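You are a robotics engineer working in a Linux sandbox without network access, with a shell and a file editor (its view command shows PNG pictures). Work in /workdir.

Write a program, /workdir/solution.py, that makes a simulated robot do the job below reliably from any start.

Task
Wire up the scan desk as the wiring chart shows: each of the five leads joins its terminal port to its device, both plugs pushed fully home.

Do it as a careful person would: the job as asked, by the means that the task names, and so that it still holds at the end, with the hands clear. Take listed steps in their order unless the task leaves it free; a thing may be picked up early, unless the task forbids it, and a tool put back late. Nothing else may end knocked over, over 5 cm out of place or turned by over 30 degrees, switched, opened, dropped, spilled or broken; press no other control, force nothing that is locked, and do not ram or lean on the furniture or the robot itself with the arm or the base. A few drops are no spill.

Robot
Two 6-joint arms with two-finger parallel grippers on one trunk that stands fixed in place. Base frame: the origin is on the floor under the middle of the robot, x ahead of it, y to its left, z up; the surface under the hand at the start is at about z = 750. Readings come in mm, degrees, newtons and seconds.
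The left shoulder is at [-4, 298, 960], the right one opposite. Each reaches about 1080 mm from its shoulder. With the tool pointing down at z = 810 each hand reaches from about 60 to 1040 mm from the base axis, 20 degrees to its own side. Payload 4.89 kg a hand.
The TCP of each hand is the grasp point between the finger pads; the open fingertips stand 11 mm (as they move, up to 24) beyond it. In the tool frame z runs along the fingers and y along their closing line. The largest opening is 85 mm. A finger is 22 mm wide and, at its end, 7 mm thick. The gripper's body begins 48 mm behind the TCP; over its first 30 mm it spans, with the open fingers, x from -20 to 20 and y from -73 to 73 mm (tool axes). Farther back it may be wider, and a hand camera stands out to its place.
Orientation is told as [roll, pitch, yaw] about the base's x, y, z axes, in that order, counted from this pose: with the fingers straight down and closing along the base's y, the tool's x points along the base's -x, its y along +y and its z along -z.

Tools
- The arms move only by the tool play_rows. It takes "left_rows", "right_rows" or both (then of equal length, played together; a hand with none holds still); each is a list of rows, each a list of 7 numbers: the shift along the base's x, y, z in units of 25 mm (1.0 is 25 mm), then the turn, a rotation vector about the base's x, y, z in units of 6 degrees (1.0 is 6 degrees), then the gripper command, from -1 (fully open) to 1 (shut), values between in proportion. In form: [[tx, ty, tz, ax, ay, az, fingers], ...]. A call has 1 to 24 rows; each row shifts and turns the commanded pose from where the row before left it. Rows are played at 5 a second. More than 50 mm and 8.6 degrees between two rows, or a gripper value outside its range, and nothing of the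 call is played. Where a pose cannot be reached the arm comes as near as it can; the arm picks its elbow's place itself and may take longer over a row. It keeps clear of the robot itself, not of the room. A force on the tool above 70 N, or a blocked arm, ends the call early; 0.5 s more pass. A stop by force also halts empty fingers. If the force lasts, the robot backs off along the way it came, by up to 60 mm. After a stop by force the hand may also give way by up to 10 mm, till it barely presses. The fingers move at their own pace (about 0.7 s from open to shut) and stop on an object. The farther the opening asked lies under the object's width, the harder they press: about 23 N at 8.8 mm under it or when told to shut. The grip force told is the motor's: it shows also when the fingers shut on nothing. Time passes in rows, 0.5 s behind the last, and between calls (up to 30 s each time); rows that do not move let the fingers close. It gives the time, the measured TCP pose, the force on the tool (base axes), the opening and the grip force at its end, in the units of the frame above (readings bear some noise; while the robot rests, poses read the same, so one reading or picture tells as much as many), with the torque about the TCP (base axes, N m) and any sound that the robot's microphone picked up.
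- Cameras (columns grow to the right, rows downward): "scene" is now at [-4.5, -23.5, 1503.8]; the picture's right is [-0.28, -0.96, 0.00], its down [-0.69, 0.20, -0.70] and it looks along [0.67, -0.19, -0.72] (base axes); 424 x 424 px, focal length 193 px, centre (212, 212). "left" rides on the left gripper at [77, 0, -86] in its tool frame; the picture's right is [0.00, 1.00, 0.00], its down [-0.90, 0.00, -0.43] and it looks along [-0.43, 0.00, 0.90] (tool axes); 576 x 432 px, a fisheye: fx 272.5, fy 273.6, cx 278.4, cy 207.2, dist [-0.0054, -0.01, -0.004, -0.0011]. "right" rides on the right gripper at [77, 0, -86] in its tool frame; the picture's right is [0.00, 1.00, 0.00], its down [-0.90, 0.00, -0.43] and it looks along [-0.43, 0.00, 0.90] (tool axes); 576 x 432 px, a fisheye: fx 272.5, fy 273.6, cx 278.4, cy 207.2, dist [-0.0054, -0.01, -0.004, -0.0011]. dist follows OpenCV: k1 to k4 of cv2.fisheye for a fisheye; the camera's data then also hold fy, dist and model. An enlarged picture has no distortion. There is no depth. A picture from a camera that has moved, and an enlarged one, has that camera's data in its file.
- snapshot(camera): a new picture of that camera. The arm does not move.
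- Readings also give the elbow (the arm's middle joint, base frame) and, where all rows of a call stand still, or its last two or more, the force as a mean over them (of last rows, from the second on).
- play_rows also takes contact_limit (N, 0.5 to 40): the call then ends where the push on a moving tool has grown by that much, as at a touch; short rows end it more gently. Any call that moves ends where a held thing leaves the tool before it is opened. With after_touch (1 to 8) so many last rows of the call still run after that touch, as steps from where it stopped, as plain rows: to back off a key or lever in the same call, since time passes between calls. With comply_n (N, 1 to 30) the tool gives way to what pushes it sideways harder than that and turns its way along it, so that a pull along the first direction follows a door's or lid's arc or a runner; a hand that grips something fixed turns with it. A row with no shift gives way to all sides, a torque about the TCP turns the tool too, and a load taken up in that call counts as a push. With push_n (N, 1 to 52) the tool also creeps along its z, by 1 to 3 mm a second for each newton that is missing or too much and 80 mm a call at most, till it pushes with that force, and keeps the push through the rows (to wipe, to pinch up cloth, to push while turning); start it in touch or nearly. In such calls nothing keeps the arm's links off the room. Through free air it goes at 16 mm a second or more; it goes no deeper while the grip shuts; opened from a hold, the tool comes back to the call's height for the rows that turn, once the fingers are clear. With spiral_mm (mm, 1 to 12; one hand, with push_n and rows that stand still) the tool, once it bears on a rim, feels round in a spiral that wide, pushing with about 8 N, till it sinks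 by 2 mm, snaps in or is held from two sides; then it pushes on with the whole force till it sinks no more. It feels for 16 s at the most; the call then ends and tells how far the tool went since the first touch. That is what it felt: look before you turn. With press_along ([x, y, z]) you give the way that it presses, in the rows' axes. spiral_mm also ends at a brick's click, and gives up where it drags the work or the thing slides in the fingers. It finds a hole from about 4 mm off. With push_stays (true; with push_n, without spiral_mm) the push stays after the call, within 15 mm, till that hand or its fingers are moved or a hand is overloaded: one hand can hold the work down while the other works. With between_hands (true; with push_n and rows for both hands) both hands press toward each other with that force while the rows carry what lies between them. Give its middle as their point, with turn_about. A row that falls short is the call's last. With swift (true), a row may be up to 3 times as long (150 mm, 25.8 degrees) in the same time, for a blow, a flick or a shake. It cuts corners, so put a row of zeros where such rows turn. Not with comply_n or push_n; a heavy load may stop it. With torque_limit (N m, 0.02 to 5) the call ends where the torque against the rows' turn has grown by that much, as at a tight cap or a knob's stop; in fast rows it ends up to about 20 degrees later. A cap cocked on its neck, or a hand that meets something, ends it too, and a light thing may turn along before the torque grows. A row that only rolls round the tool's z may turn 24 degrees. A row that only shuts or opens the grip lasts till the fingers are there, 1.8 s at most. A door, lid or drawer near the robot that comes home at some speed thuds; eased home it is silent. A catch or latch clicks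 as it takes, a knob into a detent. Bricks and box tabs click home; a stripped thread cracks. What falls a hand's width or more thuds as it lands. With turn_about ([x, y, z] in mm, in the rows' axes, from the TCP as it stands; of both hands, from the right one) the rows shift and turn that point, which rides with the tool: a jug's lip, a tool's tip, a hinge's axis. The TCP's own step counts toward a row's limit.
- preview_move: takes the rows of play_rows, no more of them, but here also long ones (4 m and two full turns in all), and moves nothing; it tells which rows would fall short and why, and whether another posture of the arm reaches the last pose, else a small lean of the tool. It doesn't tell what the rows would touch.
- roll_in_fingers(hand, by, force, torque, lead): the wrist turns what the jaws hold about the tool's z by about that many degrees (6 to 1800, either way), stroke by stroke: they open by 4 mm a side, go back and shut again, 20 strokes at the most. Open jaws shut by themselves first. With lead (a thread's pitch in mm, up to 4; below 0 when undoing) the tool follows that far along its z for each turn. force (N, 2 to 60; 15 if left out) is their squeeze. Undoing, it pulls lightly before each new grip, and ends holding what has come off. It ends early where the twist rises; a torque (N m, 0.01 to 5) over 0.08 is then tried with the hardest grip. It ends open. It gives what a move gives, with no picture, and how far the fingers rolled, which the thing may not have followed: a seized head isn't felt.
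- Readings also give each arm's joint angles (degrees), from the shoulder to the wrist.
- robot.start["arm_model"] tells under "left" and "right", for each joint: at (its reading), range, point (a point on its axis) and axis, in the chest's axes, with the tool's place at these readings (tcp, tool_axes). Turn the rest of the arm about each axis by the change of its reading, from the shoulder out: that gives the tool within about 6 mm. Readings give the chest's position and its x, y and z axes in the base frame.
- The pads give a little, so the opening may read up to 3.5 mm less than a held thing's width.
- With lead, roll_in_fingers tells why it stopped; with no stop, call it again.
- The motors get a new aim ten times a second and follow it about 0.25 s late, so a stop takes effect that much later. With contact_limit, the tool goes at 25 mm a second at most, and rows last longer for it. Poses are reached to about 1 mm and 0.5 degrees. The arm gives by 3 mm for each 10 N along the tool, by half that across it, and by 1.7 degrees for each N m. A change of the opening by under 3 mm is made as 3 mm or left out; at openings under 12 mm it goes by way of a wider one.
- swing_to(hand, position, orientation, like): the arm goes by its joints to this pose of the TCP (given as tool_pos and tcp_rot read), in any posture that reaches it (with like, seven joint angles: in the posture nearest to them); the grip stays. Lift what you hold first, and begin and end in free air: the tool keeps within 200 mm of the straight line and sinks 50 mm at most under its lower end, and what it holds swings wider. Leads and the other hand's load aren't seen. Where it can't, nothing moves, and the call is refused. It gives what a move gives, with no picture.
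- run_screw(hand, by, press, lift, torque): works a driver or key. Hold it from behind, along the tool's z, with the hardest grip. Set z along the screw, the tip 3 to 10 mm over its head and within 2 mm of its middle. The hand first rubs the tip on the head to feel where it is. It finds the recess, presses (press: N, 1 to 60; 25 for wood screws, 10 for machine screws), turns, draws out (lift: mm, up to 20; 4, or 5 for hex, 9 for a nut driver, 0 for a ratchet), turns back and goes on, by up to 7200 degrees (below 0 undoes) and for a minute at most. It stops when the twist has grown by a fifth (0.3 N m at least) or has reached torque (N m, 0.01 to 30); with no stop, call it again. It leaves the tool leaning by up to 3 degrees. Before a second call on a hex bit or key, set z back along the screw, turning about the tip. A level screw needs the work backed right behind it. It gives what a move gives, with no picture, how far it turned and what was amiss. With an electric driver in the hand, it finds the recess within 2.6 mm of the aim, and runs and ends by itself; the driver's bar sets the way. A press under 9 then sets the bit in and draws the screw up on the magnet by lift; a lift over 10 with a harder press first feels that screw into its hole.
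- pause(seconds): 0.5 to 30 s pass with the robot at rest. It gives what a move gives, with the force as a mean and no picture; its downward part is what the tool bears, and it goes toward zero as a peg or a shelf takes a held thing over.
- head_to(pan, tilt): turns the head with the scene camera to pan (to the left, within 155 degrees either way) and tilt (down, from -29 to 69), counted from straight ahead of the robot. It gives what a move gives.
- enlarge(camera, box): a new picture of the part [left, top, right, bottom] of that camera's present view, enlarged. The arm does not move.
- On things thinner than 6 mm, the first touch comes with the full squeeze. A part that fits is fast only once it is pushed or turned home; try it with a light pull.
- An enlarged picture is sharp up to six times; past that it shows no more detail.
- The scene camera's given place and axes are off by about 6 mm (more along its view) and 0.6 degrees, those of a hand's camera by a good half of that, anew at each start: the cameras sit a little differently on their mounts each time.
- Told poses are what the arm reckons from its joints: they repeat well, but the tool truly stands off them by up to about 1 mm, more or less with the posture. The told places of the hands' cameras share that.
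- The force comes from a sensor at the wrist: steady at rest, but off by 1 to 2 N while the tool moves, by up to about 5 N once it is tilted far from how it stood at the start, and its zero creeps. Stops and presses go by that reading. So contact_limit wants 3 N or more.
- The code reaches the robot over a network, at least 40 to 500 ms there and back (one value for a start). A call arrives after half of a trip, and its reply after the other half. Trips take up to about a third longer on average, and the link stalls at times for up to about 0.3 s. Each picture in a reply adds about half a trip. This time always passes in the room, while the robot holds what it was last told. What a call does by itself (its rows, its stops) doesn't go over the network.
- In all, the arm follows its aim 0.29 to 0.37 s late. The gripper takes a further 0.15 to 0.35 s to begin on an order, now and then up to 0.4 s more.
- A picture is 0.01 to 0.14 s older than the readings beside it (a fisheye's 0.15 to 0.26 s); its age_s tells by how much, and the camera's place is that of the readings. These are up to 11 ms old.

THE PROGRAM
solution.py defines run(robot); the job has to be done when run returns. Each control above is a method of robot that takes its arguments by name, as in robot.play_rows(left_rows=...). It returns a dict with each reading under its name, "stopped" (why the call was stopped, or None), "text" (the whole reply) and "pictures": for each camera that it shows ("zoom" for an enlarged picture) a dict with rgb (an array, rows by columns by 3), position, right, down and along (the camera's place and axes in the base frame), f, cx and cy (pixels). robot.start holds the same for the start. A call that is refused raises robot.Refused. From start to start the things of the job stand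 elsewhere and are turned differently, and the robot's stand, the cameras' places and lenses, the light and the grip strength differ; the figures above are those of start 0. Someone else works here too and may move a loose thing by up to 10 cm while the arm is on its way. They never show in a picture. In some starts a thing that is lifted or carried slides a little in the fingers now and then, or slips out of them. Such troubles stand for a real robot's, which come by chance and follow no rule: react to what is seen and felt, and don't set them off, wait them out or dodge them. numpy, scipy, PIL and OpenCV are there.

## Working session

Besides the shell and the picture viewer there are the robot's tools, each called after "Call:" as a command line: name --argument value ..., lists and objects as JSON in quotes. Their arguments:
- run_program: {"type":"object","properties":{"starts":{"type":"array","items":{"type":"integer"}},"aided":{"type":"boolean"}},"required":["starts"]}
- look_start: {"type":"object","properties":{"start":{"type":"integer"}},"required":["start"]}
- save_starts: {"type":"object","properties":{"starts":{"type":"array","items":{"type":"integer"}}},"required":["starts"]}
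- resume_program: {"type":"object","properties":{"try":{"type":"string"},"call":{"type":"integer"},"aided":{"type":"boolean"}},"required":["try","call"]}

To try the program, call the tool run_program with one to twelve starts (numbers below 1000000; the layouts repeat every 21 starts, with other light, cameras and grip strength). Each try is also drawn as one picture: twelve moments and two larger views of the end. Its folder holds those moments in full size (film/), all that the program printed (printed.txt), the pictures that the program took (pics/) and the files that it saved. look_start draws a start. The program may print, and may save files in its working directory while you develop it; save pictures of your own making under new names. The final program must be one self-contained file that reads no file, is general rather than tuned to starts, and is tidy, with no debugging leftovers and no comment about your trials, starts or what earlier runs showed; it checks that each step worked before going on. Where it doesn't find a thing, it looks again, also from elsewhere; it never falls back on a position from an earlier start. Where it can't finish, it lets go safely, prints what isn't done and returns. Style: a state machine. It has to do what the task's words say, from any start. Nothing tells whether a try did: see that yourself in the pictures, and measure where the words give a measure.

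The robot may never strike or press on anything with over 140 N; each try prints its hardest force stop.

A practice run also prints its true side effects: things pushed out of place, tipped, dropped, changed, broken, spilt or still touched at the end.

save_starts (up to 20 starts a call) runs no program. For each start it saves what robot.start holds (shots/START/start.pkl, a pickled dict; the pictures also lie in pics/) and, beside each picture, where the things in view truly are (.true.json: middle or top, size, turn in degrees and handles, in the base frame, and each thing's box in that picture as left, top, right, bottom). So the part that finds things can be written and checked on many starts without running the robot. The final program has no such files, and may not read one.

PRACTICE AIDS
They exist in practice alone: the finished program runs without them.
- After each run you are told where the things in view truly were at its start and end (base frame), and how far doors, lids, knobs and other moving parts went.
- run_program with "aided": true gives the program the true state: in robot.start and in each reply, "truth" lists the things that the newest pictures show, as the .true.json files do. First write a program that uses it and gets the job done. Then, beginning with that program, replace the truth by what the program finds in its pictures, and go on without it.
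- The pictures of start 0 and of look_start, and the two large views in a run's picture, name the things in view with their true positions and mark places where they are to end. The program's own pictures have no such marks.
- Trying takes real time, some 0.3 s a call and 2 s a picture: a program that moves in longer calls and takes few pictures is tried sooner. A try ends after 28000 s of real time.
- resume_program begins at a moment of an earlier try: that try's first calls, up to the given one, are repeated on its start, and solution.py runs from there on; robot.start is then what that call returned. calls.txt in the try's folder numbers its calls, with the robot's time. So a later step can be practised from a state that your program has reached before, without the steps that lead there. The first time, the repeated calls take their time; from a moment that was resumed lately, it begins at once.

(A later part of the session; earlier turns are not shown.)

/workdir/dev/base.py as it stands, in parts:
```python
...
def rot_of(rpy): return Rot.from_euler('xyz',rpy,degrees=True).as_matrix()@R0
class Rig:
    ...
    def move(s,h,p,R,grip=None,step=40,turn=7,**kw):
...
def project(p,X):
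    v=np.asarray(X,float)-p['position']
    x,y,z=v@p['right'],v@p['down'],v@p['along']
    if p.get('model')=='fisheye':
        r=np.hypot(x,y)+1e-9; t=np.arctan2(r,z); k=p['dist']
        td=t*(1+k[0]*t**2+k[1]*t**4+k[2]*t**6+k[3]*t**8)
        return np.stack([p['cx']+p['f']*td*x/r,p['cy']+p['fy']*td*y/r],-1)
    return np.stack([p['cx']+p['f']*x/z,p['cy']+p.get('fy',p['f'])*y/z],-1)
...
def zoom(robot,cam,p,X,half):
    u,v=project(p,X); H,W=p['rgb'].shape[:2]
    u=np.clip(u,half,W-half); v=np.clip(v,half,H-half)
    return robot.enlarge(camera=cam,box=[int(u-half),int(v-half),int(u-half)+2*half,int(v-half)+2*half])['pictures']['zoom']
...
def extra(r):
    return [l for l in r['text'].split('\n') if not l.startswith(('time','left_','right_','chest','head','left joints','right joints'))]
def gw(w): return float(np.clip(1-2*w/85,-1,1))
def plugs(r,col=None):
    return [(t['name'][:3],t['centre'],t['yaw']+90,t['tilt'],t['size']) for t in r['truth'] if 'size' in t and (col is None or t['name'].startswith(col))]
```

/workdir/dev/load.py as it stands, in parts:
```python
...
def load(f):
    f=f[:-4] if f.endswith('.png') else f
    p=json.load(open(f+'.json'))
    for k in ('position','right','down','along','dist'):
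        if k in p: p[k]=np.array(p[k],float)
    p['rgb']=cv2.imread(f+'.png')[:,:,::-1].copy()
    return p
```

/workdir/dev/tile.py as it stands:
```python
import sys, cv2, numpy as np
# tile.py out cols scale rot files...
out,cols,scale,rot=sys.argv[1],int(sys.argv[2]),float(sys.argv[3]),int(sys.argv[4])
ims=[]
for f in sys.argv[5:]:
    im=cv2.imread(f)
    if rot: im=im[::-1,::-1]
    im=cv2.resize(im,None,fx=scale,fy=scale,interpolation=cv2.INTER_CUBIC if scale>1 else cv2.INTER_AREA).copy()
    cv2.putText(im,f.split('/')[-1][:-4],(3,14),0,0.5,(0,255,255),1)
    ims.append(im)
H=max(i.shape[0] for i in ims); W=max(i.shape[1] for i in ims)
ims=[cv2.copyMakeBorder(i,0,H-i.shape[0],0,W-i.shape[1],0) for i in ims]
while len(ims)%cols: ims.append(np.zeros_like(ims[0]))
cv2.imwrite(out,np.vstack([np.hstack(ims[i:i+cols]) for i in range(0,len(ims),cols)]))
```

Call:
run_program --starts '[0]' --aided true

```text
start 0: the program ran to its end; ended at 118 s after 101 calls; force stops 0; side effects: none; picture: runs/007_start0/film.png
truly, at the start (base frame, mm): green lead middle [646.0, -17.0, 752.0]; green plug middle [785.0, 14.0, 755.0], turned -91.0 degrees; green plug middle [784.0, -52.0, 755.0], turned -91.0 degrees; blue lead middle [724.0, -22.0, 756.0]; blue plug middle [869.0, -18.0, 755.0], turned -102.0 degrees; blue plug middle [856.0, -83.0, 755.0], turned -102.0 degrees; red lead middle [721.0, -179.0, 752.0]; red plug middle [860.0, -212.0, 755.0], turned -117.0 degrees; red plug middle [830.0, -271.0, 755.0], turned -117.0 degrees; yellow lead middle [704.0, -471.0, 752.0]; yellow plug middle [786.0, -364.0, 756.0], turned -60.0 degrees; yellow plug middle [845.0, -412.0, 756.0], turned -52.0 degrees; purple lead middle [699.0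, -504.0, 754.0]; purple plug middle [844.0, -505.0, 756.0], turned -105.0 degrees; purple plug middle [828.0, -574.0, 755.0], turned -103.0 degrees
truly, at the end (base frame, mm): green lead middle [646.0, -17.0, 752.0]; green plug middle [785.0, 14.0, 755.0], turned -91.0 degrees; green plug middle [784.0, -52.0, 755.0], turned -91.0 degrees; blue lead middle [724.0, -22.0, 756.0]; blue plug middle [869.0, -18.0, 755.0], turned -102.0 degrees; blue plug middle [856.0, -83.0, 755.0], turned -102.0 degrees; red lead middle [747.0, -325.0, 753.0]; red plug middle [891.0, -402.0, 755.0], turned -120.0 degrees; red plug middle [833.0, -280.0, 755.0], turned -64.0 degrees; yellow lead middle [704.0, -471.0, 752.0]; yellow plug middle [786.0, -364.0, 756.0], turned -60.0 degrees; yellow plug middle [845.0, -412.0, 756.0], turned -52.0 degrees; purple lead middle [699.0, -504.0, 754.0]; purple plug middle [844.0, -505.0, 756.0], turned -105.0 degrees; purple plug middle [828.0, -574.0, 755.0], turned -103.0 degrees
410.0, 811.2] r=[0.0, -20.1, 0.2] F=[0.2, -1.1, -0.7] T=[0.13, -0.01, 0.07] w=16.9 g=22.7   []
t=88.8 p=[882.1, -410.4, 811.1] r=[0.0, -20.1, 0.2] F=[-0.2, -0.7, -0.7] T=[0.09, -0.06, 0.06] w=16.9 g=22.7   []
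t=90.3 p=[883.0, -410.6, 811.1] r=[0.0, -20.1, 0.2] F=[-1.3, -0.6, 0.3] T=[0.1, -0.03, 0.05] w=16.9 g=22.8   []
t=91.8 p=[883.1, -410.5, 811.2] r=[0.0, -19.9, 0.1] F=[-4.4, -2.2, 0.4] T=[0.12, 0.08, 0.01] w=16.9 g=22.5   []
t=93.2 p=[883.2, -410.5, 811.3] r=[0.0, -19.7, 0.1] F=[-8.1, -1.6, 0.9] T=[0.1, 0.02, 0.01] w=16.9 g=22.5   []
t=94.7 p=[883.3, -410.5, 811.4] r=[0.0, -19.6, 0.1] F=[-10.7, -1.1, 1.1] T=[0.11, 0.1, 0.02] w=16.9 g=22.7   []
t=96.1 p=[883.3, -410.6, 811.4] r=[0.1, -19.4, 0.1] F=[-13.7, -0.6, 1.9] T=[0.12, 0.23, 0.02] w=16.9 g=22.8   []
t=97.5 p=[883.4, -410.5, 811.5] r=[0.0, -19.2, 0.1] F=[-17.8, -1.8, 2.4] T=[0.08, 0.28, 0.0] w=16.9 g=23.1   []
t=99.0 p=[883.5, -410.5, 811.6] r=[0.0, -19.1, 0.1] F=[-21.1, -1.4, 2.7] T=[0.08, 0.31, 0.0] w=16.9 g=22.7   []
t=100.5 p=[883.5, -410.5, 811.6] r=[0.0, -18.9, 0.1] F=[-24.3, -1.0, 3.3] T=[0.11, 0.31, 0.01] w=16.9 g=22.4   []
t=101.9 p=[883.6, -410.4, 811.6] r=[0.1, -18.7, 0.1] F=[-27.0, -0.4, 3.6] T=[0.11, 0.41, 0.03] w=16.9 g=22.8   []
t=103.3 p=[884.4, -410.6, 811.2] r=[0.0, -18.6, 0.1] F=[-28.4, -1.6, 3.5] T=[0.08, 0.54, 0.01] w=16.9 g=22.7   []
t=104.8 p=[885.2, -410.5, 811.3] r=[0.0, -18.6, 0.1] F=[-28.7, -1.9, 2.7] T=[0.1, 0.45, 0.02] w=16.9 g=23.3   []
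t=106.2 p=[886.3, -410.3, 811.0] r=[0.0, -18.6, 0.1] F=[-28.4, -1.6, 2.9] T=[0.09, 0.51, 0.01] w=16.9 g=22.9   []
t=107.7 p=[887.2, -410.3, 810.9] r=[0.0, -18.5, 0.0] F=[-29.1, -1.1, 1.5] T=[0.01, 0.47, -0.03] w=16.9 g=22.2   []
t=109.2 p=[887.5, -410.6, 811.0] r=[0.0, -18.5, 0.1] F=[-28.8, -1.3, 1.6] T=[0.01, 0.49, -0.01] w=16.9 g=22.8   []
t=110.6 p=[888.5, -410.6, 810.9] r=[0.0, -18.5, 0.1] F=[-29.0, -1.8, 1.9] T=[0.09, 0.46, 0.01] w=16.9 g=22.7   []
t=112.0 p=[889.9, -410.5, 810.7] r=[0.0, -18.5, 0.1] F=[-29.2, -1.6, 2.6] T=[0.05, 0.45, 0.0] w=16.9 g=22.6   []
[('red', [891.0, -410.0, 789.0], 0.0, 89, [17.0, 10.0, 47.0]), ('red', [833.0, -280.0, 755.0], 26.0, 90, [17.0, 10.0, 47.0])]
t=114.0 p=[889.8, -410.5, 810.5] r=[0.1, -18.8, 0.0] F=[-20.3, -1.4, 1.2] T=[0.05, 0.33, 0.04] w=16.9 g=23.0   []
t=116.0 p=[889.6, -410.5, 809.7] r=[0.2, -18.8, 0.0] F=[-0.3, -0.6, 0.0] T=[0.08, -0.05, 0.04] w=29.9 g=0.0   []
[('red', [891.0, -402.0, 755.0], -30.0, 90, [17.0, 10.0, 47.0]), ('red', [833.0, -280.0, 755.0], 26.0, 90, [17.0, 10.0, 47.0])]
```

```bash
cd /workdir; R=$(ls -d runs/*_start0 | tail -1); P=$R/pics; echo $P; cat $R/printed.txt | sed 's/, / /g'; Z=($(ls $P/*zoom.png)); python3 dev/tile.py view/a.png 4 0.7 1 ${Z[@]:0:12}
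```

```text
runs/007_start0/pics
t=5.6 p=[853.5 -207.9 817.2] r=[-0.1 -19.7 -27.0] F=[0.7 0.0 0.3] T=[0.0 0.09 0.01] w=32.5 g=0.1  
t=6.7 p=[853.6 -208.4 817.3] r=[0.1 -19.8 -27.0] F=[0.2 -0.1 0.4] T=[0.01 0.02 0.04] w=32.5 g=0.0   []
t=7.7 p=[853.5 -208.4 817.3] r=[0.1 -19.8 -27.0] F=[0.2 -0.3 0.6] T=[0.04 0.03 0.03] w=32.5 g=0.0   []
t=8.7 p=[853.5 -208.2 783.4] r=[0.2 -20.2 -27.0] F=[-0.3 -0.8 -0.4] T=[0.07 -0.07 0.06] w=32.5 g=0.1  
t=9.8 p=[853.3 -208.4 783.0] r=[0.1 -20.2 -27.0] F=[-0.2 -0.7 -0.7] T=[0.06 -0.07 0.06] w=32.5 g=0.1   []
[('red' [860.0 -212.0 755.0] -27.0 90 [17.0 10.0 47.0]) ('red' [830.0 -271.0 755.0] -27.0 90 [17.0 10.0 47.0])]
t=12.1 p=[853.2 -208.3 775.8] r=[0.1 -20.2 -27.0] F=[-0.3 -0.4 2.0] T=[0.0 -0.05 0.05] w=32.5 g=0.1   []
t=13.3 p=[853.2 -208.3 775.8] r=[0.1 -20.2 -27.0] F=[-0.3 -0.2 2.3] T=[-0.05 -0.07 0.03] w=32.5 g=0.8   []
t=14.3 p=[853.2 -208.3 775.9] r=[0.1 -20.2 -27.0] F=[0.3 -0.6 0.2] T=[0.03 -0.04 0.05] w=32.5 g=0.1   []
t=16.0 p=[852.8 -208.4 776.7] r=[0.1 -20.2 -27.0] F=[-0.9 -1.1 2.6] T=[0.0 -0.13 0.05] w=17.2 g=23.0   []
t=17.2 p=[852.8 -208.4 776.7] r=[0.1 -20.2 -27.0] F=[-1.0 -1.3 2.7] T=[0.05 -0.15 0.07] w=17.2 g=23.1   []
[('red' [860.0 -212.0 755.0] -27.0 90 [17.0 10.0 47.0]) ('red' [830.0 -271.0 755.0] -27.0 90 [17.0 10.0 47.0])]
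t=21.8 p=[866.8 -230.2 811.1] r=[-0.1 -20.0 -0.2] F=[0.1 -0.8 -0.3] T=[0.09 0.02 0.06] w=16.9 g=22.8   []
t=24.1 p=[878.7 -230.1 811.4] r=[-0.1 -19.9 0.3] F=[-0.2 -0.5 0.2] T=[0.05 -0.02 0.04] w=16.9 g=22.2   []
aim [ 881.8 -230.2  811.3]
[('red' [886.0 -230.0 789.0] 0.0 90 [17.0 10.0 47.0]) ('red' [830.0 -271.0 755.0] -27.0 90 [17.0 10.0 47.0])]
t=26.1 p=[879.9 -230.6 811.2] r=[-0.1 -19.9 0.3] F=[0.4 -0.6 0.5] T=[0.07 0.07 0.04] w=16.9 g=23.5   []
t=27.5 p=[881.1 -229.5 811.0] r=[-0.1 -19.9 0.3] F=[0.5 -0.3 0.2] T=[0.03 0.07 0.04] w=16.9 g=23.0   []
t=29.0 p=[882.1 -229.9 810.9] r=[-0.1 -19.9 0.3] F=[-0.3 -0.4 -0.2] T=[0.05 -0.05 0.04] w=16.9 g=22.7   []
t=30.4 p=[883.1 -230.4 810.9] r=[-0.1 -19.9 0.3] F=[0.3 0.0 0.8] T=[0.0 0.09 0.02] w=16.9 g=22.7   []
t=31.9 p=[884.1 -229.5 810.9] r=[-0.1 -19.9 0.3] F=[0.1 -0.2 -0.1] T=[0.01 0.06 0.02] w=16.9 g=22.3   []
t=33.3 p=[884.2 -229.5 811.0] r=[-0.1 -19.8 0.3] F=[-3.3 -0.1 0.6] T=[0.04 0.06 0.02] w=16.9 g=23.2   []
t=34.8 p=[884.2 -229.6 811.1] r=[-0.1 -19.7 0.3] F=[-6.5 0.2 1.2] T=[0.04 0.11 0.01] w=16.9 g=22.6   []
t=36.2 p=[884.3 -229.6 811.1] r=[-0.1 -19.5 0.3] F=[-9.3 0.6 1.4] T=[0.05 0.15 0.01] w=16.9 g=22.7   []
t=37.7 p=[884.4 -229.5 811.2] r=[-0.1 -19.3 0.2] F=[-13.4 -0.7 2.6] T=[-0.01 0.19 -0.06] w=16.9 g=22.8   []
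t=39.1 p=[884.4 -229.5 811.2] r=[-0.1 -19.2 0.2] F=[-16.2 -0.8 2.7] T=[0.03 0.27 -0.06] w=16.9 g=23.3   []
t=40.5 p=[884.4 -229.5 811.1] r=[-0.1 -19.1 0.2] F=[-16.2 -0.7 2.9] T=[0.01 0.29 -0.06] w=16.9 g=23.0   []
t=42.0 p=[884.5 -229.5 811.2] r=[-0.1 -19.0 0.2] F=[-19.6 -0.5 3.2] T=[0.02 0.33 -0.04] w=16.9 g=22.5   []
t=43.4 p=[884.6 -229.4 811.3] r=[-0.1 -18.7 0.1] F=[-24.8 -2.6 3.6] T=[-0.01 0.42 -0.04] w=16.9 g=23.4   []
t=44.8 p=[884.7 -229.6 811.4] r=[0.0 -18.5 0.1] F=[-27.3 -2.3 3.9] T=[0.0 0.52 -0.03] w=16.9 g=22.5   []
t=46.3 p=[885.5 -229.3 811.3] r=[0.0 -18.5 0.1] F=[-28.5 -2.2 3.5] T=[0.07 0.46 0.0] w=16.9 g=23.4   []
t=47.7 p=[886.0 -229.3 811.3] r=[0.0 -18.3 0.2] F=[-28.3 -1.9 2.4] T=[0.05 0.57 0.0] w=16.9 g=22.8   []
t=49.1 p=[887.2 -229.2 810.8] r=[0.0 -18.3 0.2] F=[-28.6 -2.4 2.3] T=[0.11 0.52 0.02] w=16.9 g=22.6   []
t=50.6 p=[888.5 -229.5 810.7] r=[0.0 -18.3 0.2] F=[-28.3 -1.3 1.8] T=[0.06 0.56 0.0] w=16.9 g=22.9   []
t=52.0 p=[889.7 -229.2 810.3] r=[0.0 -18.3 0.2] F=[-27.8 -2.0 1.3] T=[0.06 0.57 -0.01] w=16.9 g=22.7   []
t=53.5 p=[890.9 -229.4 810.6] r=[0.0 -18.3 0.2] F=[-29.1 -0.6 1.0] T=[-0.04 0.45 -0.03] w=16.9 g=22.7   []
[('red' [891.0 -229.0 789.0] 0.0 89 [17.0 10.0 47.0]) ('red' [830.0 -271.0 755.0] -27.0 90 [17.0 10.0 47.0])]
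t=55.5 p=[890.7 -229.4 810.4] r=[0.0 -18.8 0.2] F=[-19.6 -0.2 0.1] T=[-0.03 0.35 -0.03] w=16.9 g=22.7   []
t=57.5 p=[890.6 -229.5 809.4] r=[0.0 -18.7 0.1] F=[0.2 0.2 -0.3] T=[-0.04 0.01 0.02] w=29.9 g=0.0   []
[('red' [887.0 -233.0 755.0] -20.0 90 [17.0 10.0 47.0]) ('red' [830.0 -271.0 755.0] -27.0 90 [17.0 10.0 47.0])]
[('gre' [785.0 14.0 755.0] -1.0 90 [17.0 10.0 47.0]) ('gre' [784.0 -52.0 755.0] -1.0 90 [17.0 10.0 47.0]) ('blu' [869.0 -18.0 755.0] -12.0 90 [17.0 10.0 47.0]) ('blu' [856.0 -83.0 755.0] -12.0 90 [17.0 10.0 47.0]) ('red' [887.0 -233.0 755.0] -20.0 90 [17.0 10.0 47.0]) ('red' [830.0 -271.0 755.0] -27.0 90 [17.0 10.0 47.0]) ('yel' [786.0 -364.0 756.0] 30.0 90 [15.0 13.0 51.0]) ('yel' [845.0 -412.0 756.0] 38.0 90 [15.0 13.0 51.0]) ('pur' [844.0 -505.0 756.0] -15.0 88 [11.0 11.0 52.0]) ('pur' [828.0 -574.0 755.0] -13.0 90 [11.0 11.0 52.0])]
t=63.0 p=[880.4 -230.1 816.9] r=[-0.1 -19.8 -19.8] F=[-0.1 -1.2 0.5] T=[0.15 -0.02 0.07] w=31.7 g=0.0  
t=64.1 p=[880.3 -230.2 817.2] r=[-0.1 -20.0 -19.7] F=[-0.2 -1.7 0.7] T=[0.21 -0.02 0.09] w=31.7 g=0.0   []
t=65.1 p=[880.3 -230.2 817.1] r=[-0.1 -20.0 -19.7] F=[-0.5 -1.4 0.4] T=[0.18 -0.06 0.09] w=31.7 g=0.0   []
t=66.2 p=[879.7 -230.3 782.5] r=[-0.1 -20.0 -20.2] F=[-0.4 0.4 -0.1] T=[-0.07 -0.07 0.02] w=31.7 g=0.0  
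t=67.2 p=[879.5 -230.4 782.2] r=[-0.1 -19.9 -20.2] F=[-0.7 -0.2 0.0] T=[0.03 -0.1 0.04] w=31.7 g=0.1   []
[('red' [887.0 -233.0 755.0] -20.0 90 [17.0 10.0 47.0]) ('red' [830.0 -271.0 755.0] -27.0 90 [17.0 10.0 47.0])]
t=69.5 p=[879.7 -230.6 775.9] r=[-0.1 -19.9 -20.2] F=[0.4 0.1 0.6] T=[-0.03 0.01 0.01] w=31.7 g=0.1 stopped in row 4 (right hand): the force on the tool changed by as much as was asked; the commanded pose now lies on the row's line as far along as the tool got  ["stopped in row 4 (right hand): the force on the tool changed by as much as was asked; the commanded pose now lies on the row's line as far along as the tool got"]
t=70.8 p=[879.7 -230.5 776.0] r=[-0.1 -19.9 -20.2] F=[-0.3 -0.4 0.1] T=[0.05 -0.04 0.05] w=31.7 g=0.1   []
t=71.8 p=[879.5 -230.5 776.9] r=[-0.1 -19.9 -20.2] F=[0.2 -0.5 0.2] T=[0.06 0.03 0.05] w=31.7 g=0.0   []
t=73.5 p=[879.5 -230.5 777.0] r=[-0.1 -19.9 -20.2] F=[0.2 -0.2 0.1] T=[0.02 0.02 0.03] w=16.9 g=22.6   []
t=74.7 p=[879.5 -230.5 777.0] r=[-0.1 -19.9 -20.2] F=[0.0 -0.4 0.1] T=[0.05 -0.01 0.04] w=16.9 g=22.6   []
[('red' [887.0 -233.0 755.0] -20.0 90 [17.0 10.0 47.0]) ('red' [830.0 -271.0 755.0] -27.0 90 [17.0 10.0 47.0])]
t=80.3 p=[866.9 -410.3 812.2] r=[0.0 -20.1 0.2] F=[0.3 -0.5 -0.9] T=[0.06 0.0 0.04] w=17.2 g=22.8   []
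t=82.6 p=[877.9 -410.1 811.5] r=[0.0 -20.1 0.2] F=[-0.1 -0.5 -0.6] T=[0.06 -0.03 0.05] w=16.9 g=23.4   []
aim [ 881.8 -410.2  811.6]
[('red' [886.0 -410.0 789.0] 0.0 90 [17.0 10.0 47.0]) ('red' [833.0 -280.0 755.0] 25.0 90 [17.0 10.0 47.0])]
t=84.5 p=[879.2 -410.5 811.2] r=[0.0 -20.1 0.2] F=[0.6 -0.4 -0.4] T=[0.05 0.08 0.04] w=16.9 g=23.2   []
t=86.0 p=[880.1 -410.8 811.3] r=[0.0 -20.1 0.2] F=[0.2 -1.5 -0.1] T=[0.18 0.02 0.08] w=16.9 g=22.7   []
t=87.4 p=[881.4 -410.0 811.2] r=[0.0 -20.1 0.2] F=[0.2 -1.1 -0.7] T=[0.13 -0.01 0.07] w=16.9 g=22.7   []
t=88.8 p=[882.1 -410.4 811.1] r=[0.0 -20.1 0.2] F=[-0.2 -0.7 -0.7] T=[0.09 -0.06 0.06] w=16.9 g=22.7   []
t=90.3 p=[883.0 -410.6 811.1] r=[0.0 -20.1 0.2] F=[-1.3 -0.6 0.3] T=[0.1 -0.03 0.05] w=16.9 g=22.8   []
t=91.8 p=[883.1 -410.5 811.2] r=[0.0 -19.9 0.1] F=[-4.4 -2.2 0.4] T=[0.12 0.08 0.01] w=16.9 g=22.5   []
t=93.2 p=[883.2 -410.5 811.3] r=[0.0 -19.7 0.1] F=[-8.1 -1.6 0.9] T=[0.1 0.02 0.01] w=16.9 g=22.5   []
t=94.7 p=[883.3 -410.5 811.4] r=[0.0 -19.6 0.1] F=[-10.7 -1.1 1.1] T=[0.11 0.1 0.02] w=16.9 g=22.7   []
t=96.1 p=[883.3 -410.6 811.4] r=[0.1 -19.4 0.1] F=[-13.7 -0.6 1.9] T=[0.12 0.23 0.02] w=16.9 g=22.8   []
t=97.5 p=[883.4 -410.5 811.5] r=[0.0 -19.2 0.1] F=[-17.8 -1.8 2.4] T=[0.08 0.28 0.0] w=16.9 g=23.1   []
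t=99.0 p=[883.5 -410.5 811.6] r=[0.0 -19.1 0.1] F=[-21.1 -1.4 2.7] T=[0.08 0.31 0.0] w=16.9 g=22.7   []
t=100.5 p=[883.5 -410.5 811.6] r=[0.0 -18.9 0.1] F=[-24.3 -1.0 3.3] T=[0.11 0.31 0.01] w=16.9 g=22.4   []
t=101.9 p=[883.6 -410.4 811.6] r=[0.1 -18.7 0.1] F=[-27.0 -0.4 3.6] T=[0.11 0.41 0.03] w=16.9 g=22.8   []
t=103.3 p=[884.4 -410.6 811.2] r=[0.0 -18.6 0.1] F=[-28.4 -1.6 3.5] T=[0.08 0.54 0.01] w=16.9 g=22.7   []
t=104.8 p=[885.2 -410.5 811.3] r=[0.0 -18.6 0.1] F=[-28.7 -1.9 2.7] T=[0.1 0.45 0.02] w=16.9 g=23.3   []
t=106.2 p=[886.3 -410.3 811.0] r=[0.0 -18.6 0.1] F=[-28.4 -1.6 2.9] T=[0.09 0.51 0.01] w=16.9 g=22.9   []
t=107.7 p=[887.2 -410.3 810.9] r=[0.0 -18.5 0.0] F=[-29.1 -1.1 1.5] T=[0.01 0.47 -0.03] w=16.9 g=22.2   []
t=109.2 p=[887.5 -410.6 811.0] r=[0.0 -18.5 0.1] F=[-28.8 -1.3 1.6] T=[0.01 0.49 -0.01] w=16.9 g=22.8   []
t=110.6 p=[888.5 -410.6 810.9] r=[0.0 -18.5 0.1] F=[-29.0 -1.8 1.9] T=[0.09 0.46 0.01] w=16.9 g=22.7   []
t=112.0 p=[889.9 -410.5 810.7] r=[0.0 -18.5 0.1] F=[-29.2 -1.6 2.6] T=[0.05 0.45 0.0] w=16.9 g=22.6   []
[('red' [891.0 -410.0 789.0] 0.0 89 [17.0 10.0 47.0]) ('red' [833.0 -280.0 755.0] 26.0 90 [17.0 10.0 47.0])]
t=114.0 p=[889.8 -410.5 810.5] r=[0.1 -18.8 0.0] F=[-20.3 -1.4 1.2] T=[0.05 0.33 0.04] w=16.9 g=23.0   []
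t=116.0 p=[889.6 -410.5 809.7] r=[0.2 -18.8 0.0] F=[-0.3 -0.6 0.0] T=[0.08 -0.05 0.04] w=29.9 g=0.0   []
[('red' [891.0 -402.0 755.0] -30.0 90 [17.0 10.0 47.0]) ('red' [833.0 -280.0 755.0] 26.0 90 [17.0 10.0 47.0])]
```

View /workdir/view/a.png

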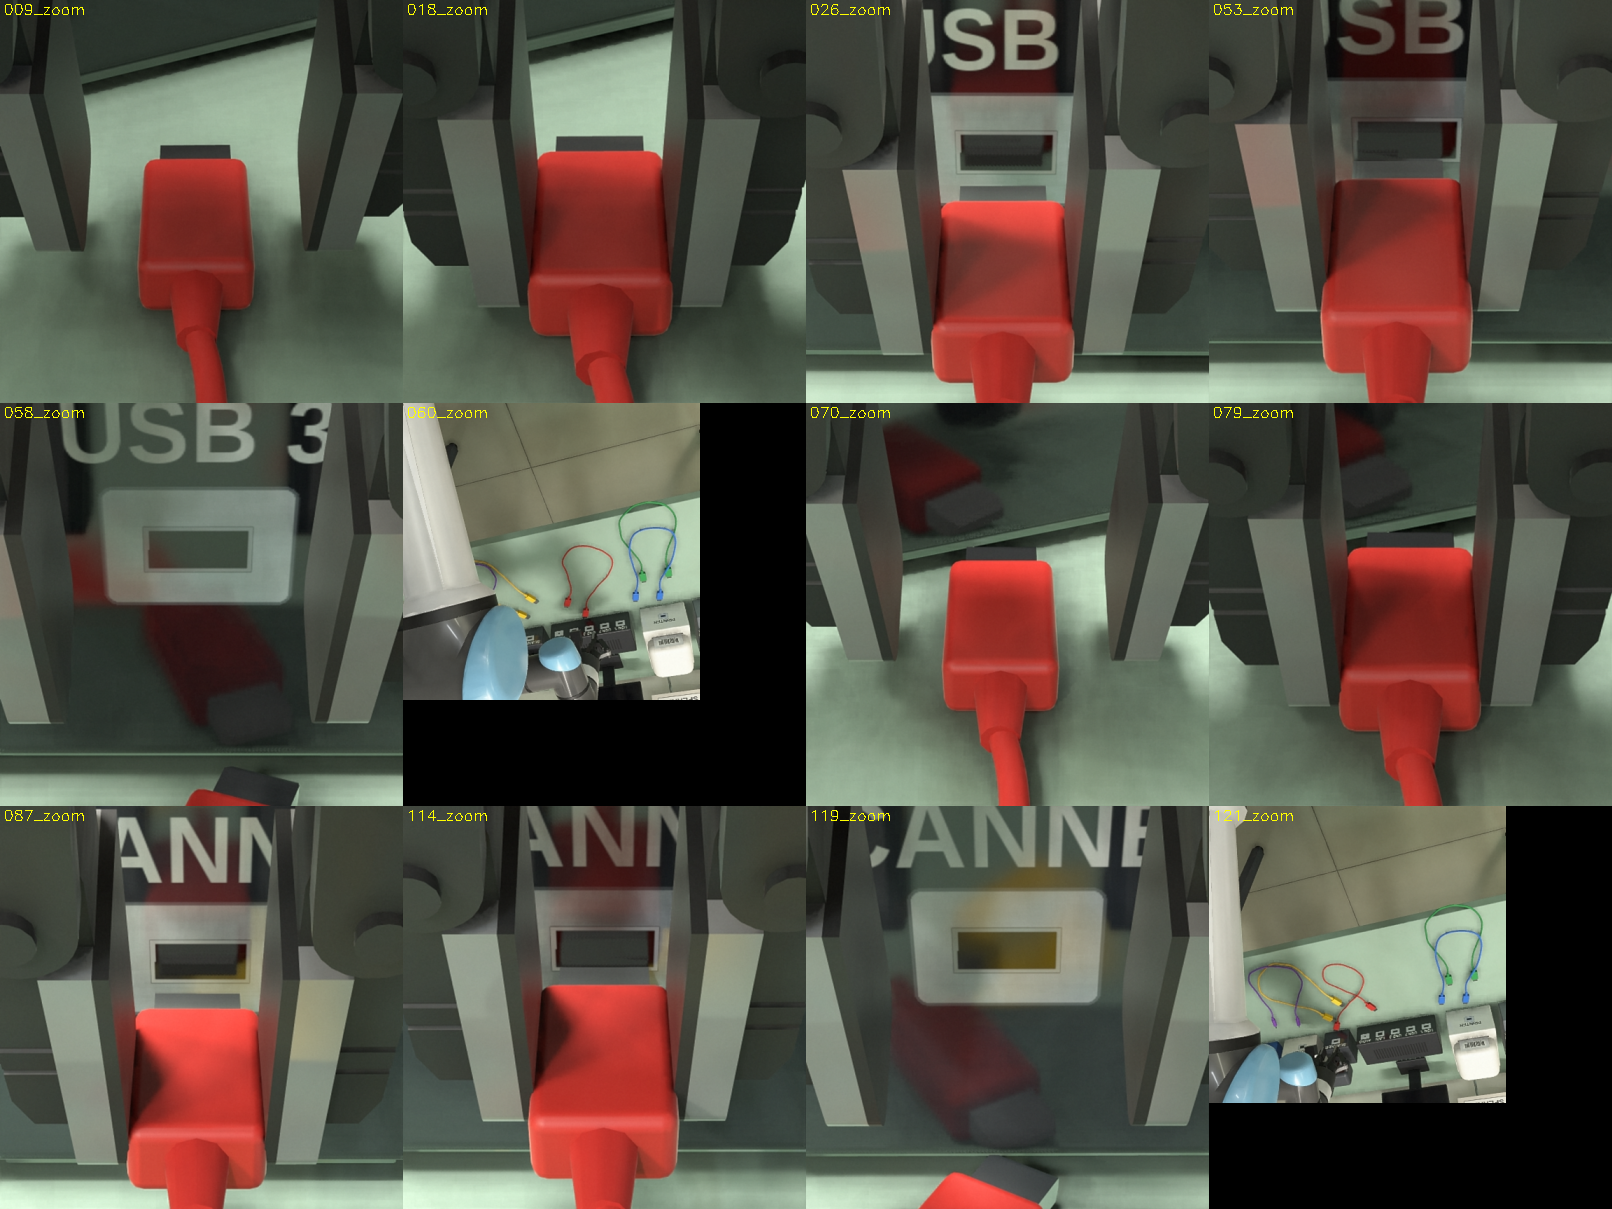

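```bash
cd /workdir; cat > dev/m2.py <<'E'
import sys; sys.path.insert(0,'/workdir/dev')
from base import *; from load import *
P='/workdir/runs/007_start0/pics/'
ims=[]
for f,c in (('026_zoom',[886,-230,789]),('053_zoom',[891,-229.4,789]),('058_zoom',None)):
    p=load(P+f); print({k:v for k,v in p.items() if k!='rgb'})
    im=cv2.resize(p['rgb'],None,fx=2,fy=2,interpolation=cv2.INTER_CUBIC)
    def dot(X,col):
        u=project(p,X)*2+0.5; cv2.circle(im,(int(u[0]),int(u[1])),3,col,-1)
    for a in (-6.65,6.65):
        for b in (-2.9,2.9): dot([913,-230.2+a,789.6+b],(0,255,0))
    if c:
        for a in (-1,1):
            dot(np.array(c)+[23.5,6*a,2.25],(255,255,0)); dot(np.array(c)+[14.5,8.5*a,5],(0,255,255)); dot(np.array(c)+[-13.5,8.5*a,5],(0,255,255))
    ims.append(im[::-1,::-1][100:1100,280:880])
cv2.imwrite('view/a.png',np.hstack(ims)[:,:,::-1])
E
python3 dev/m2.py
```

```text
{'position': array([ 777.3, -230.7,  866.1]), 'right': array([-4.1e-03,  1.0e+00, -2.0e-04]), 'down': array([0.7022, 0.003 , 0.712 ]), 'along': array([ 0.712 ,  0.0026, -0.7022]), 'f': 1465.7, 'cx': 290.0, 'cy': -42.0, 'age_s': 0.208}
{'position': array([ 790.7, -229.6,  868.3]), 'right': array([-0.0023,  1.    ,  0.001 ]), 'down': array([0.7224, 0.001 , 0.6915]), 'along': array([ 0.6915,  0.0024, -0.7224]), 'f': 1484.3, 'cx': 302.1, 'cy': 18.5, 'age_s': 0.201}
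{'position': array([ 790. , -229.5,  866.3]), 'right': array([-0.002 ,  1.    ,  0.0017]), 'down': array([7.171e-01, 2.000e-04, 6.970e-01]), 'along': array([ 0.697 ,  0.0027, -0.7171]), 'f': 1480.5, 'cx': 302.0, 'cy': 1.7, 'age_s': 0.216}
```

View /workdir/view/a.png

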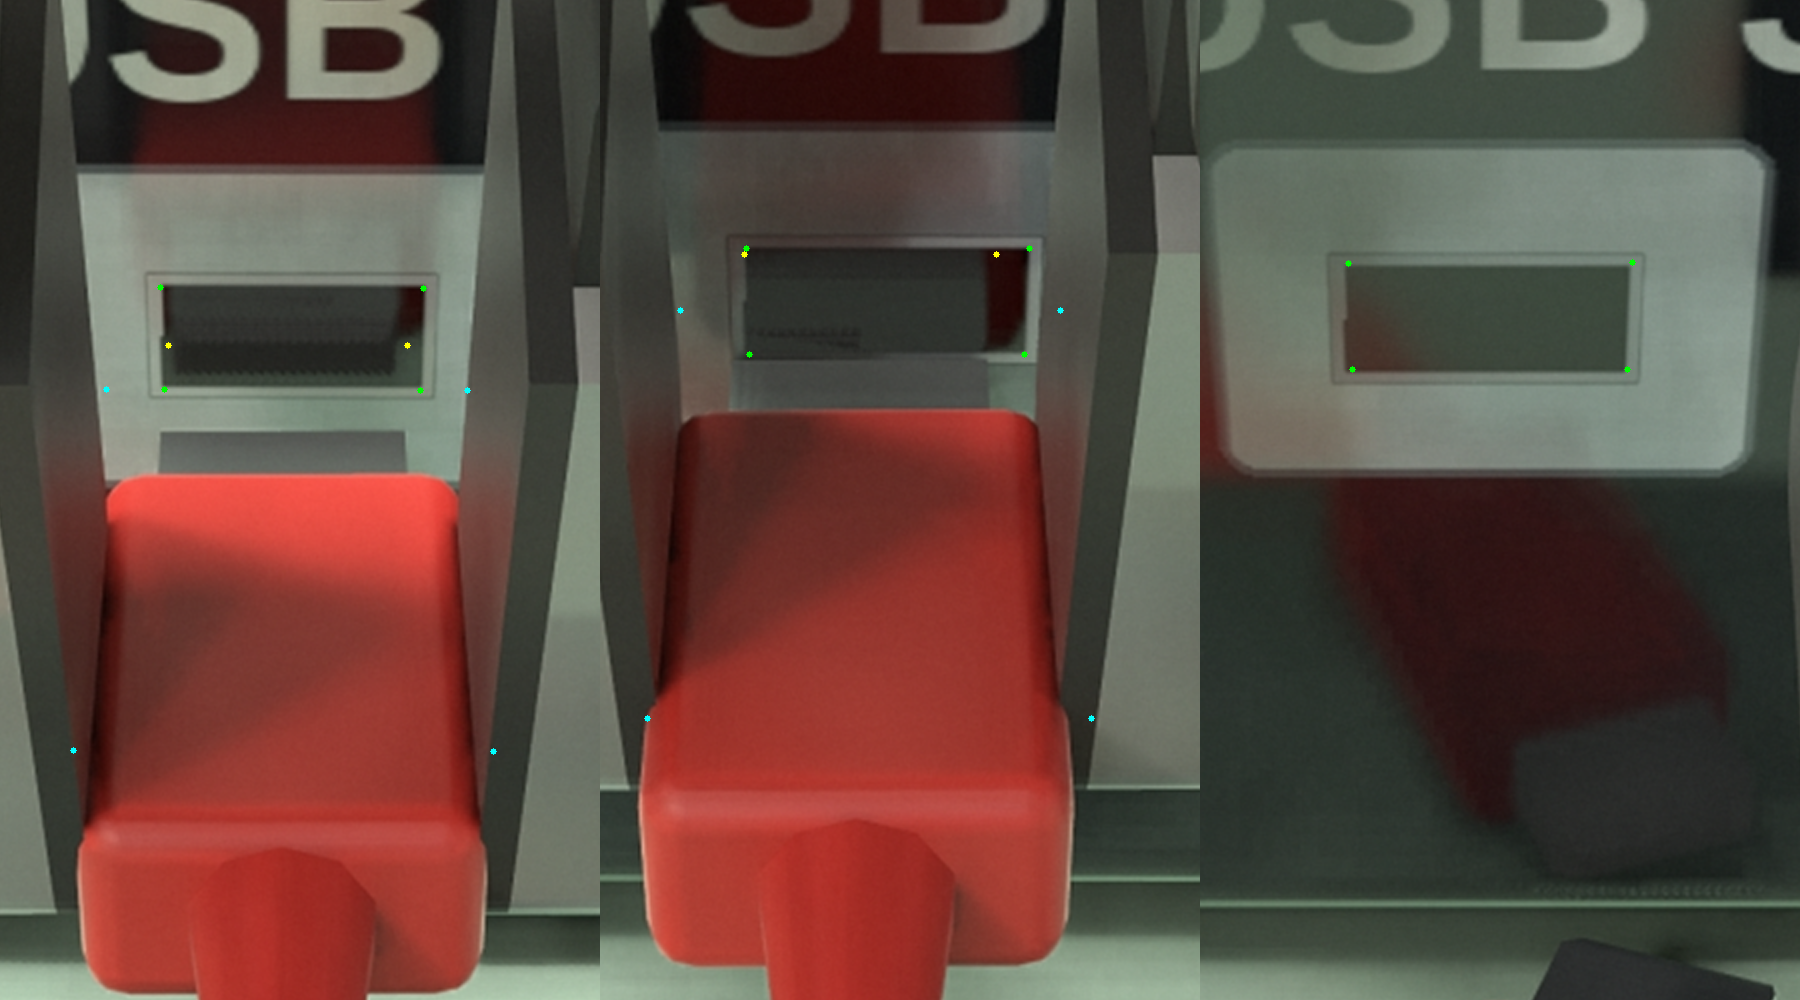

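```bash
cd /workdir; cat >> dev/base.py <<'E'
LOG=open('log.txt','w')
def log(*a): print(*a,file=LOG,flush=True)
def brief(r,h):
    f=lambda v:' '.join(str(x) for x in v)
    return f"{r['time']} p {f(r[h+'_tool_pos'])} r {f(r[h+'_tcp_rot'])} F {f(r[h+'_wrist_force'])} w {r[h+'_width']}"+(' STOP' if r['stopped'] else '')
E
cat dev/base.py > solution.py; cat >> solution.py <<'E'
TH=20
def run(robot):
    g=Rig(robot); h='right'
    def rows(rs,quiet=False,**kw):
        g.last=robot.play_rows(**{h+'_rows':[[r[0]/25,r[1]/25,r[2]/25,0,0,0,g.grip[h]] for r in rs]},**kw)
        if not quiet: log(brief(g.last,h),[e[:150] for e in extra(g.last) if not e.startswith('stopped in row')] or '')
        return g.last
    def look(X,half=40):
        r=robot.snapshot(camera=h); p=r['pictures'][h]; zoom(robot,h,p,X,half); log([x[1:4] for x in plugs(r,col)])
    g.move('left',[500,300,1100],rot_of([0,0,0]))
    for col,c,hd,S,tip,sh,ax in (('red',[860,-212],-27,[914.5,-230.3,795],9,14.5,755),('yel',[786,-364],30,[914.5,-275.3,795],12,13.5,756.5),('pur',[828,-574],-13,[914.5,-320.3,795],12,14,755.5)):
        e=np.array([np.cos(np.radians(hd)),np.sin(np.radians(hd)),0])
        P=np.array([*c,777.3])+e*(sh-22.2)
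        R=rot_of([0,-TH,hd])
        g.move(h,P+[0,0,40],R,grip=gw(30))
        g.move(h,P+[0,0,5],R); g.move(h,P,R)
        g.grip[h]=1; rows([[0,0,0]]*2); look([*c,755],50)
        p0=np.array(g.last[h+'_tool_pos'])
        g.move(h,p0+[-10,0,50],R)
        R=rot_of([0,-TH,0])
        Q=np.array(S)+[-22.2-tip,0,p0[2]-ax]
        g.move(h,Q+[-45,0,10],R,step=20)
        g.move(h,Q+[-2,0,0],R,step=20); rows([[0,0,0]]*2); log('aim',Q); look(np.array(S)+[-15,0,-4],40)
        for i in range(22):
            r=rows([[1,0,0],[0,0,0],[0,0,0]])
            if r[h+'_wrist_force'][0]<-22: break
        look(np.array(S)+[-15,0,-4],40)
        n=int(-r[h+'_wrist_force'][0]/3.3)
        rows([[-1,0,0]]*n)
        for i in range(2): rows([[-1,0,0],[0,0,0],[0,0,0]])
        rows([[1,0,0]]*2)
        g.grip[h]=gw(26); rows([[0,0,0]]*2); look(np.array(S)+[-15,0,-4],50)
        p0=np.array(g.last[h+'_tool_pos'])
        g.move(h,p0+[-10,0,30],R)
        g.move(h,p0+[-40,0,70],R)
        look(np.array(S)+[-15,0,-4],50)
E
```

```text
(no output)
```

Call:
run_program --starts '[0]' --aided true

```text
start 0: the program ran to its end; ended at 159 s after 130 calls; force stops 0; side effects: none; picture: runs/008_start0/film.png
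truly, at the start (base frame, mm): green lead middle [646.0, -17.0, 752.0]; green plug middle [785.0, 14.0, 755.0], turned -91.0 degrees; green plug middle [784.0, -52.0, 755.0], turned -91.0 degrees; blue lead middle [724.0, -22.0, 756.0]; blue plug middle [869.0, -18.0, 755.0], turned -102.0 degrees; blue plug middle [856.0, -83.0, 755.0], turned -102.0 degrees; red lead middle [721.0, -179.0, 752.0]; red plug middle [860.0, -212.0, 755.0], turned -117.0 degrees; red plug middle [830.0, -271.0, 755.0], turned -117.0 degrees; yellow lead middle [704.0, -471.0, 752.0]; yellow plug middle [786.0, -364.0, 756.0], turned -60.0 degrees; yellow plug middle [845.0, -412.0, 756.0], turned -52.0 degrees; purple lead middle [699.0, -504.0, 754.0]; purple plug middle [844.0, -505.0, 756.0], turned -105.0 degrees; purple plug middle [828.0, -574.0, 755.0], turned -103.0 degrees
truly, at the end (base frame, mm): green lead middle [646.0, -17.0, 752.0]; green plug middle [785.0, 14.0, 755.0], turned -91.0 degrees; green plug middle [784.0, -52.0, 755.0], turned -91.0 degrees; blue lead middle [724.0, -22.0, 756.0]; blue plug middle [869.0, -18.0, 755.0], turned -102.0 degrees; blue plug middle [856.0, -83.0, 755.0], turned -102.0 degrees; red lead middle [739.0, -202.0, 761.0]; red plug middle [900.0, -230.0, 794.0], turned -90.0 degrees; red plug middle [830.0, -271.0, 755.0], turned -116.0 degrees; yellow lead middle [752.0, -370.0, 760.0]; yellow plug middle [902.0, -275.0, 793.0], turned -90.0 degrees; yellow plug middle [870.0, -413.0, 756.0], turned -72.0 degrees; purple lead middle [751.0, -405.0, 755.0]; purple plug middle [837.0, -494.0, 756.0], turned -129.0 degrees; purple plug middle [878.0, -329.0, 756.0], turned -60.0 degrees
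```

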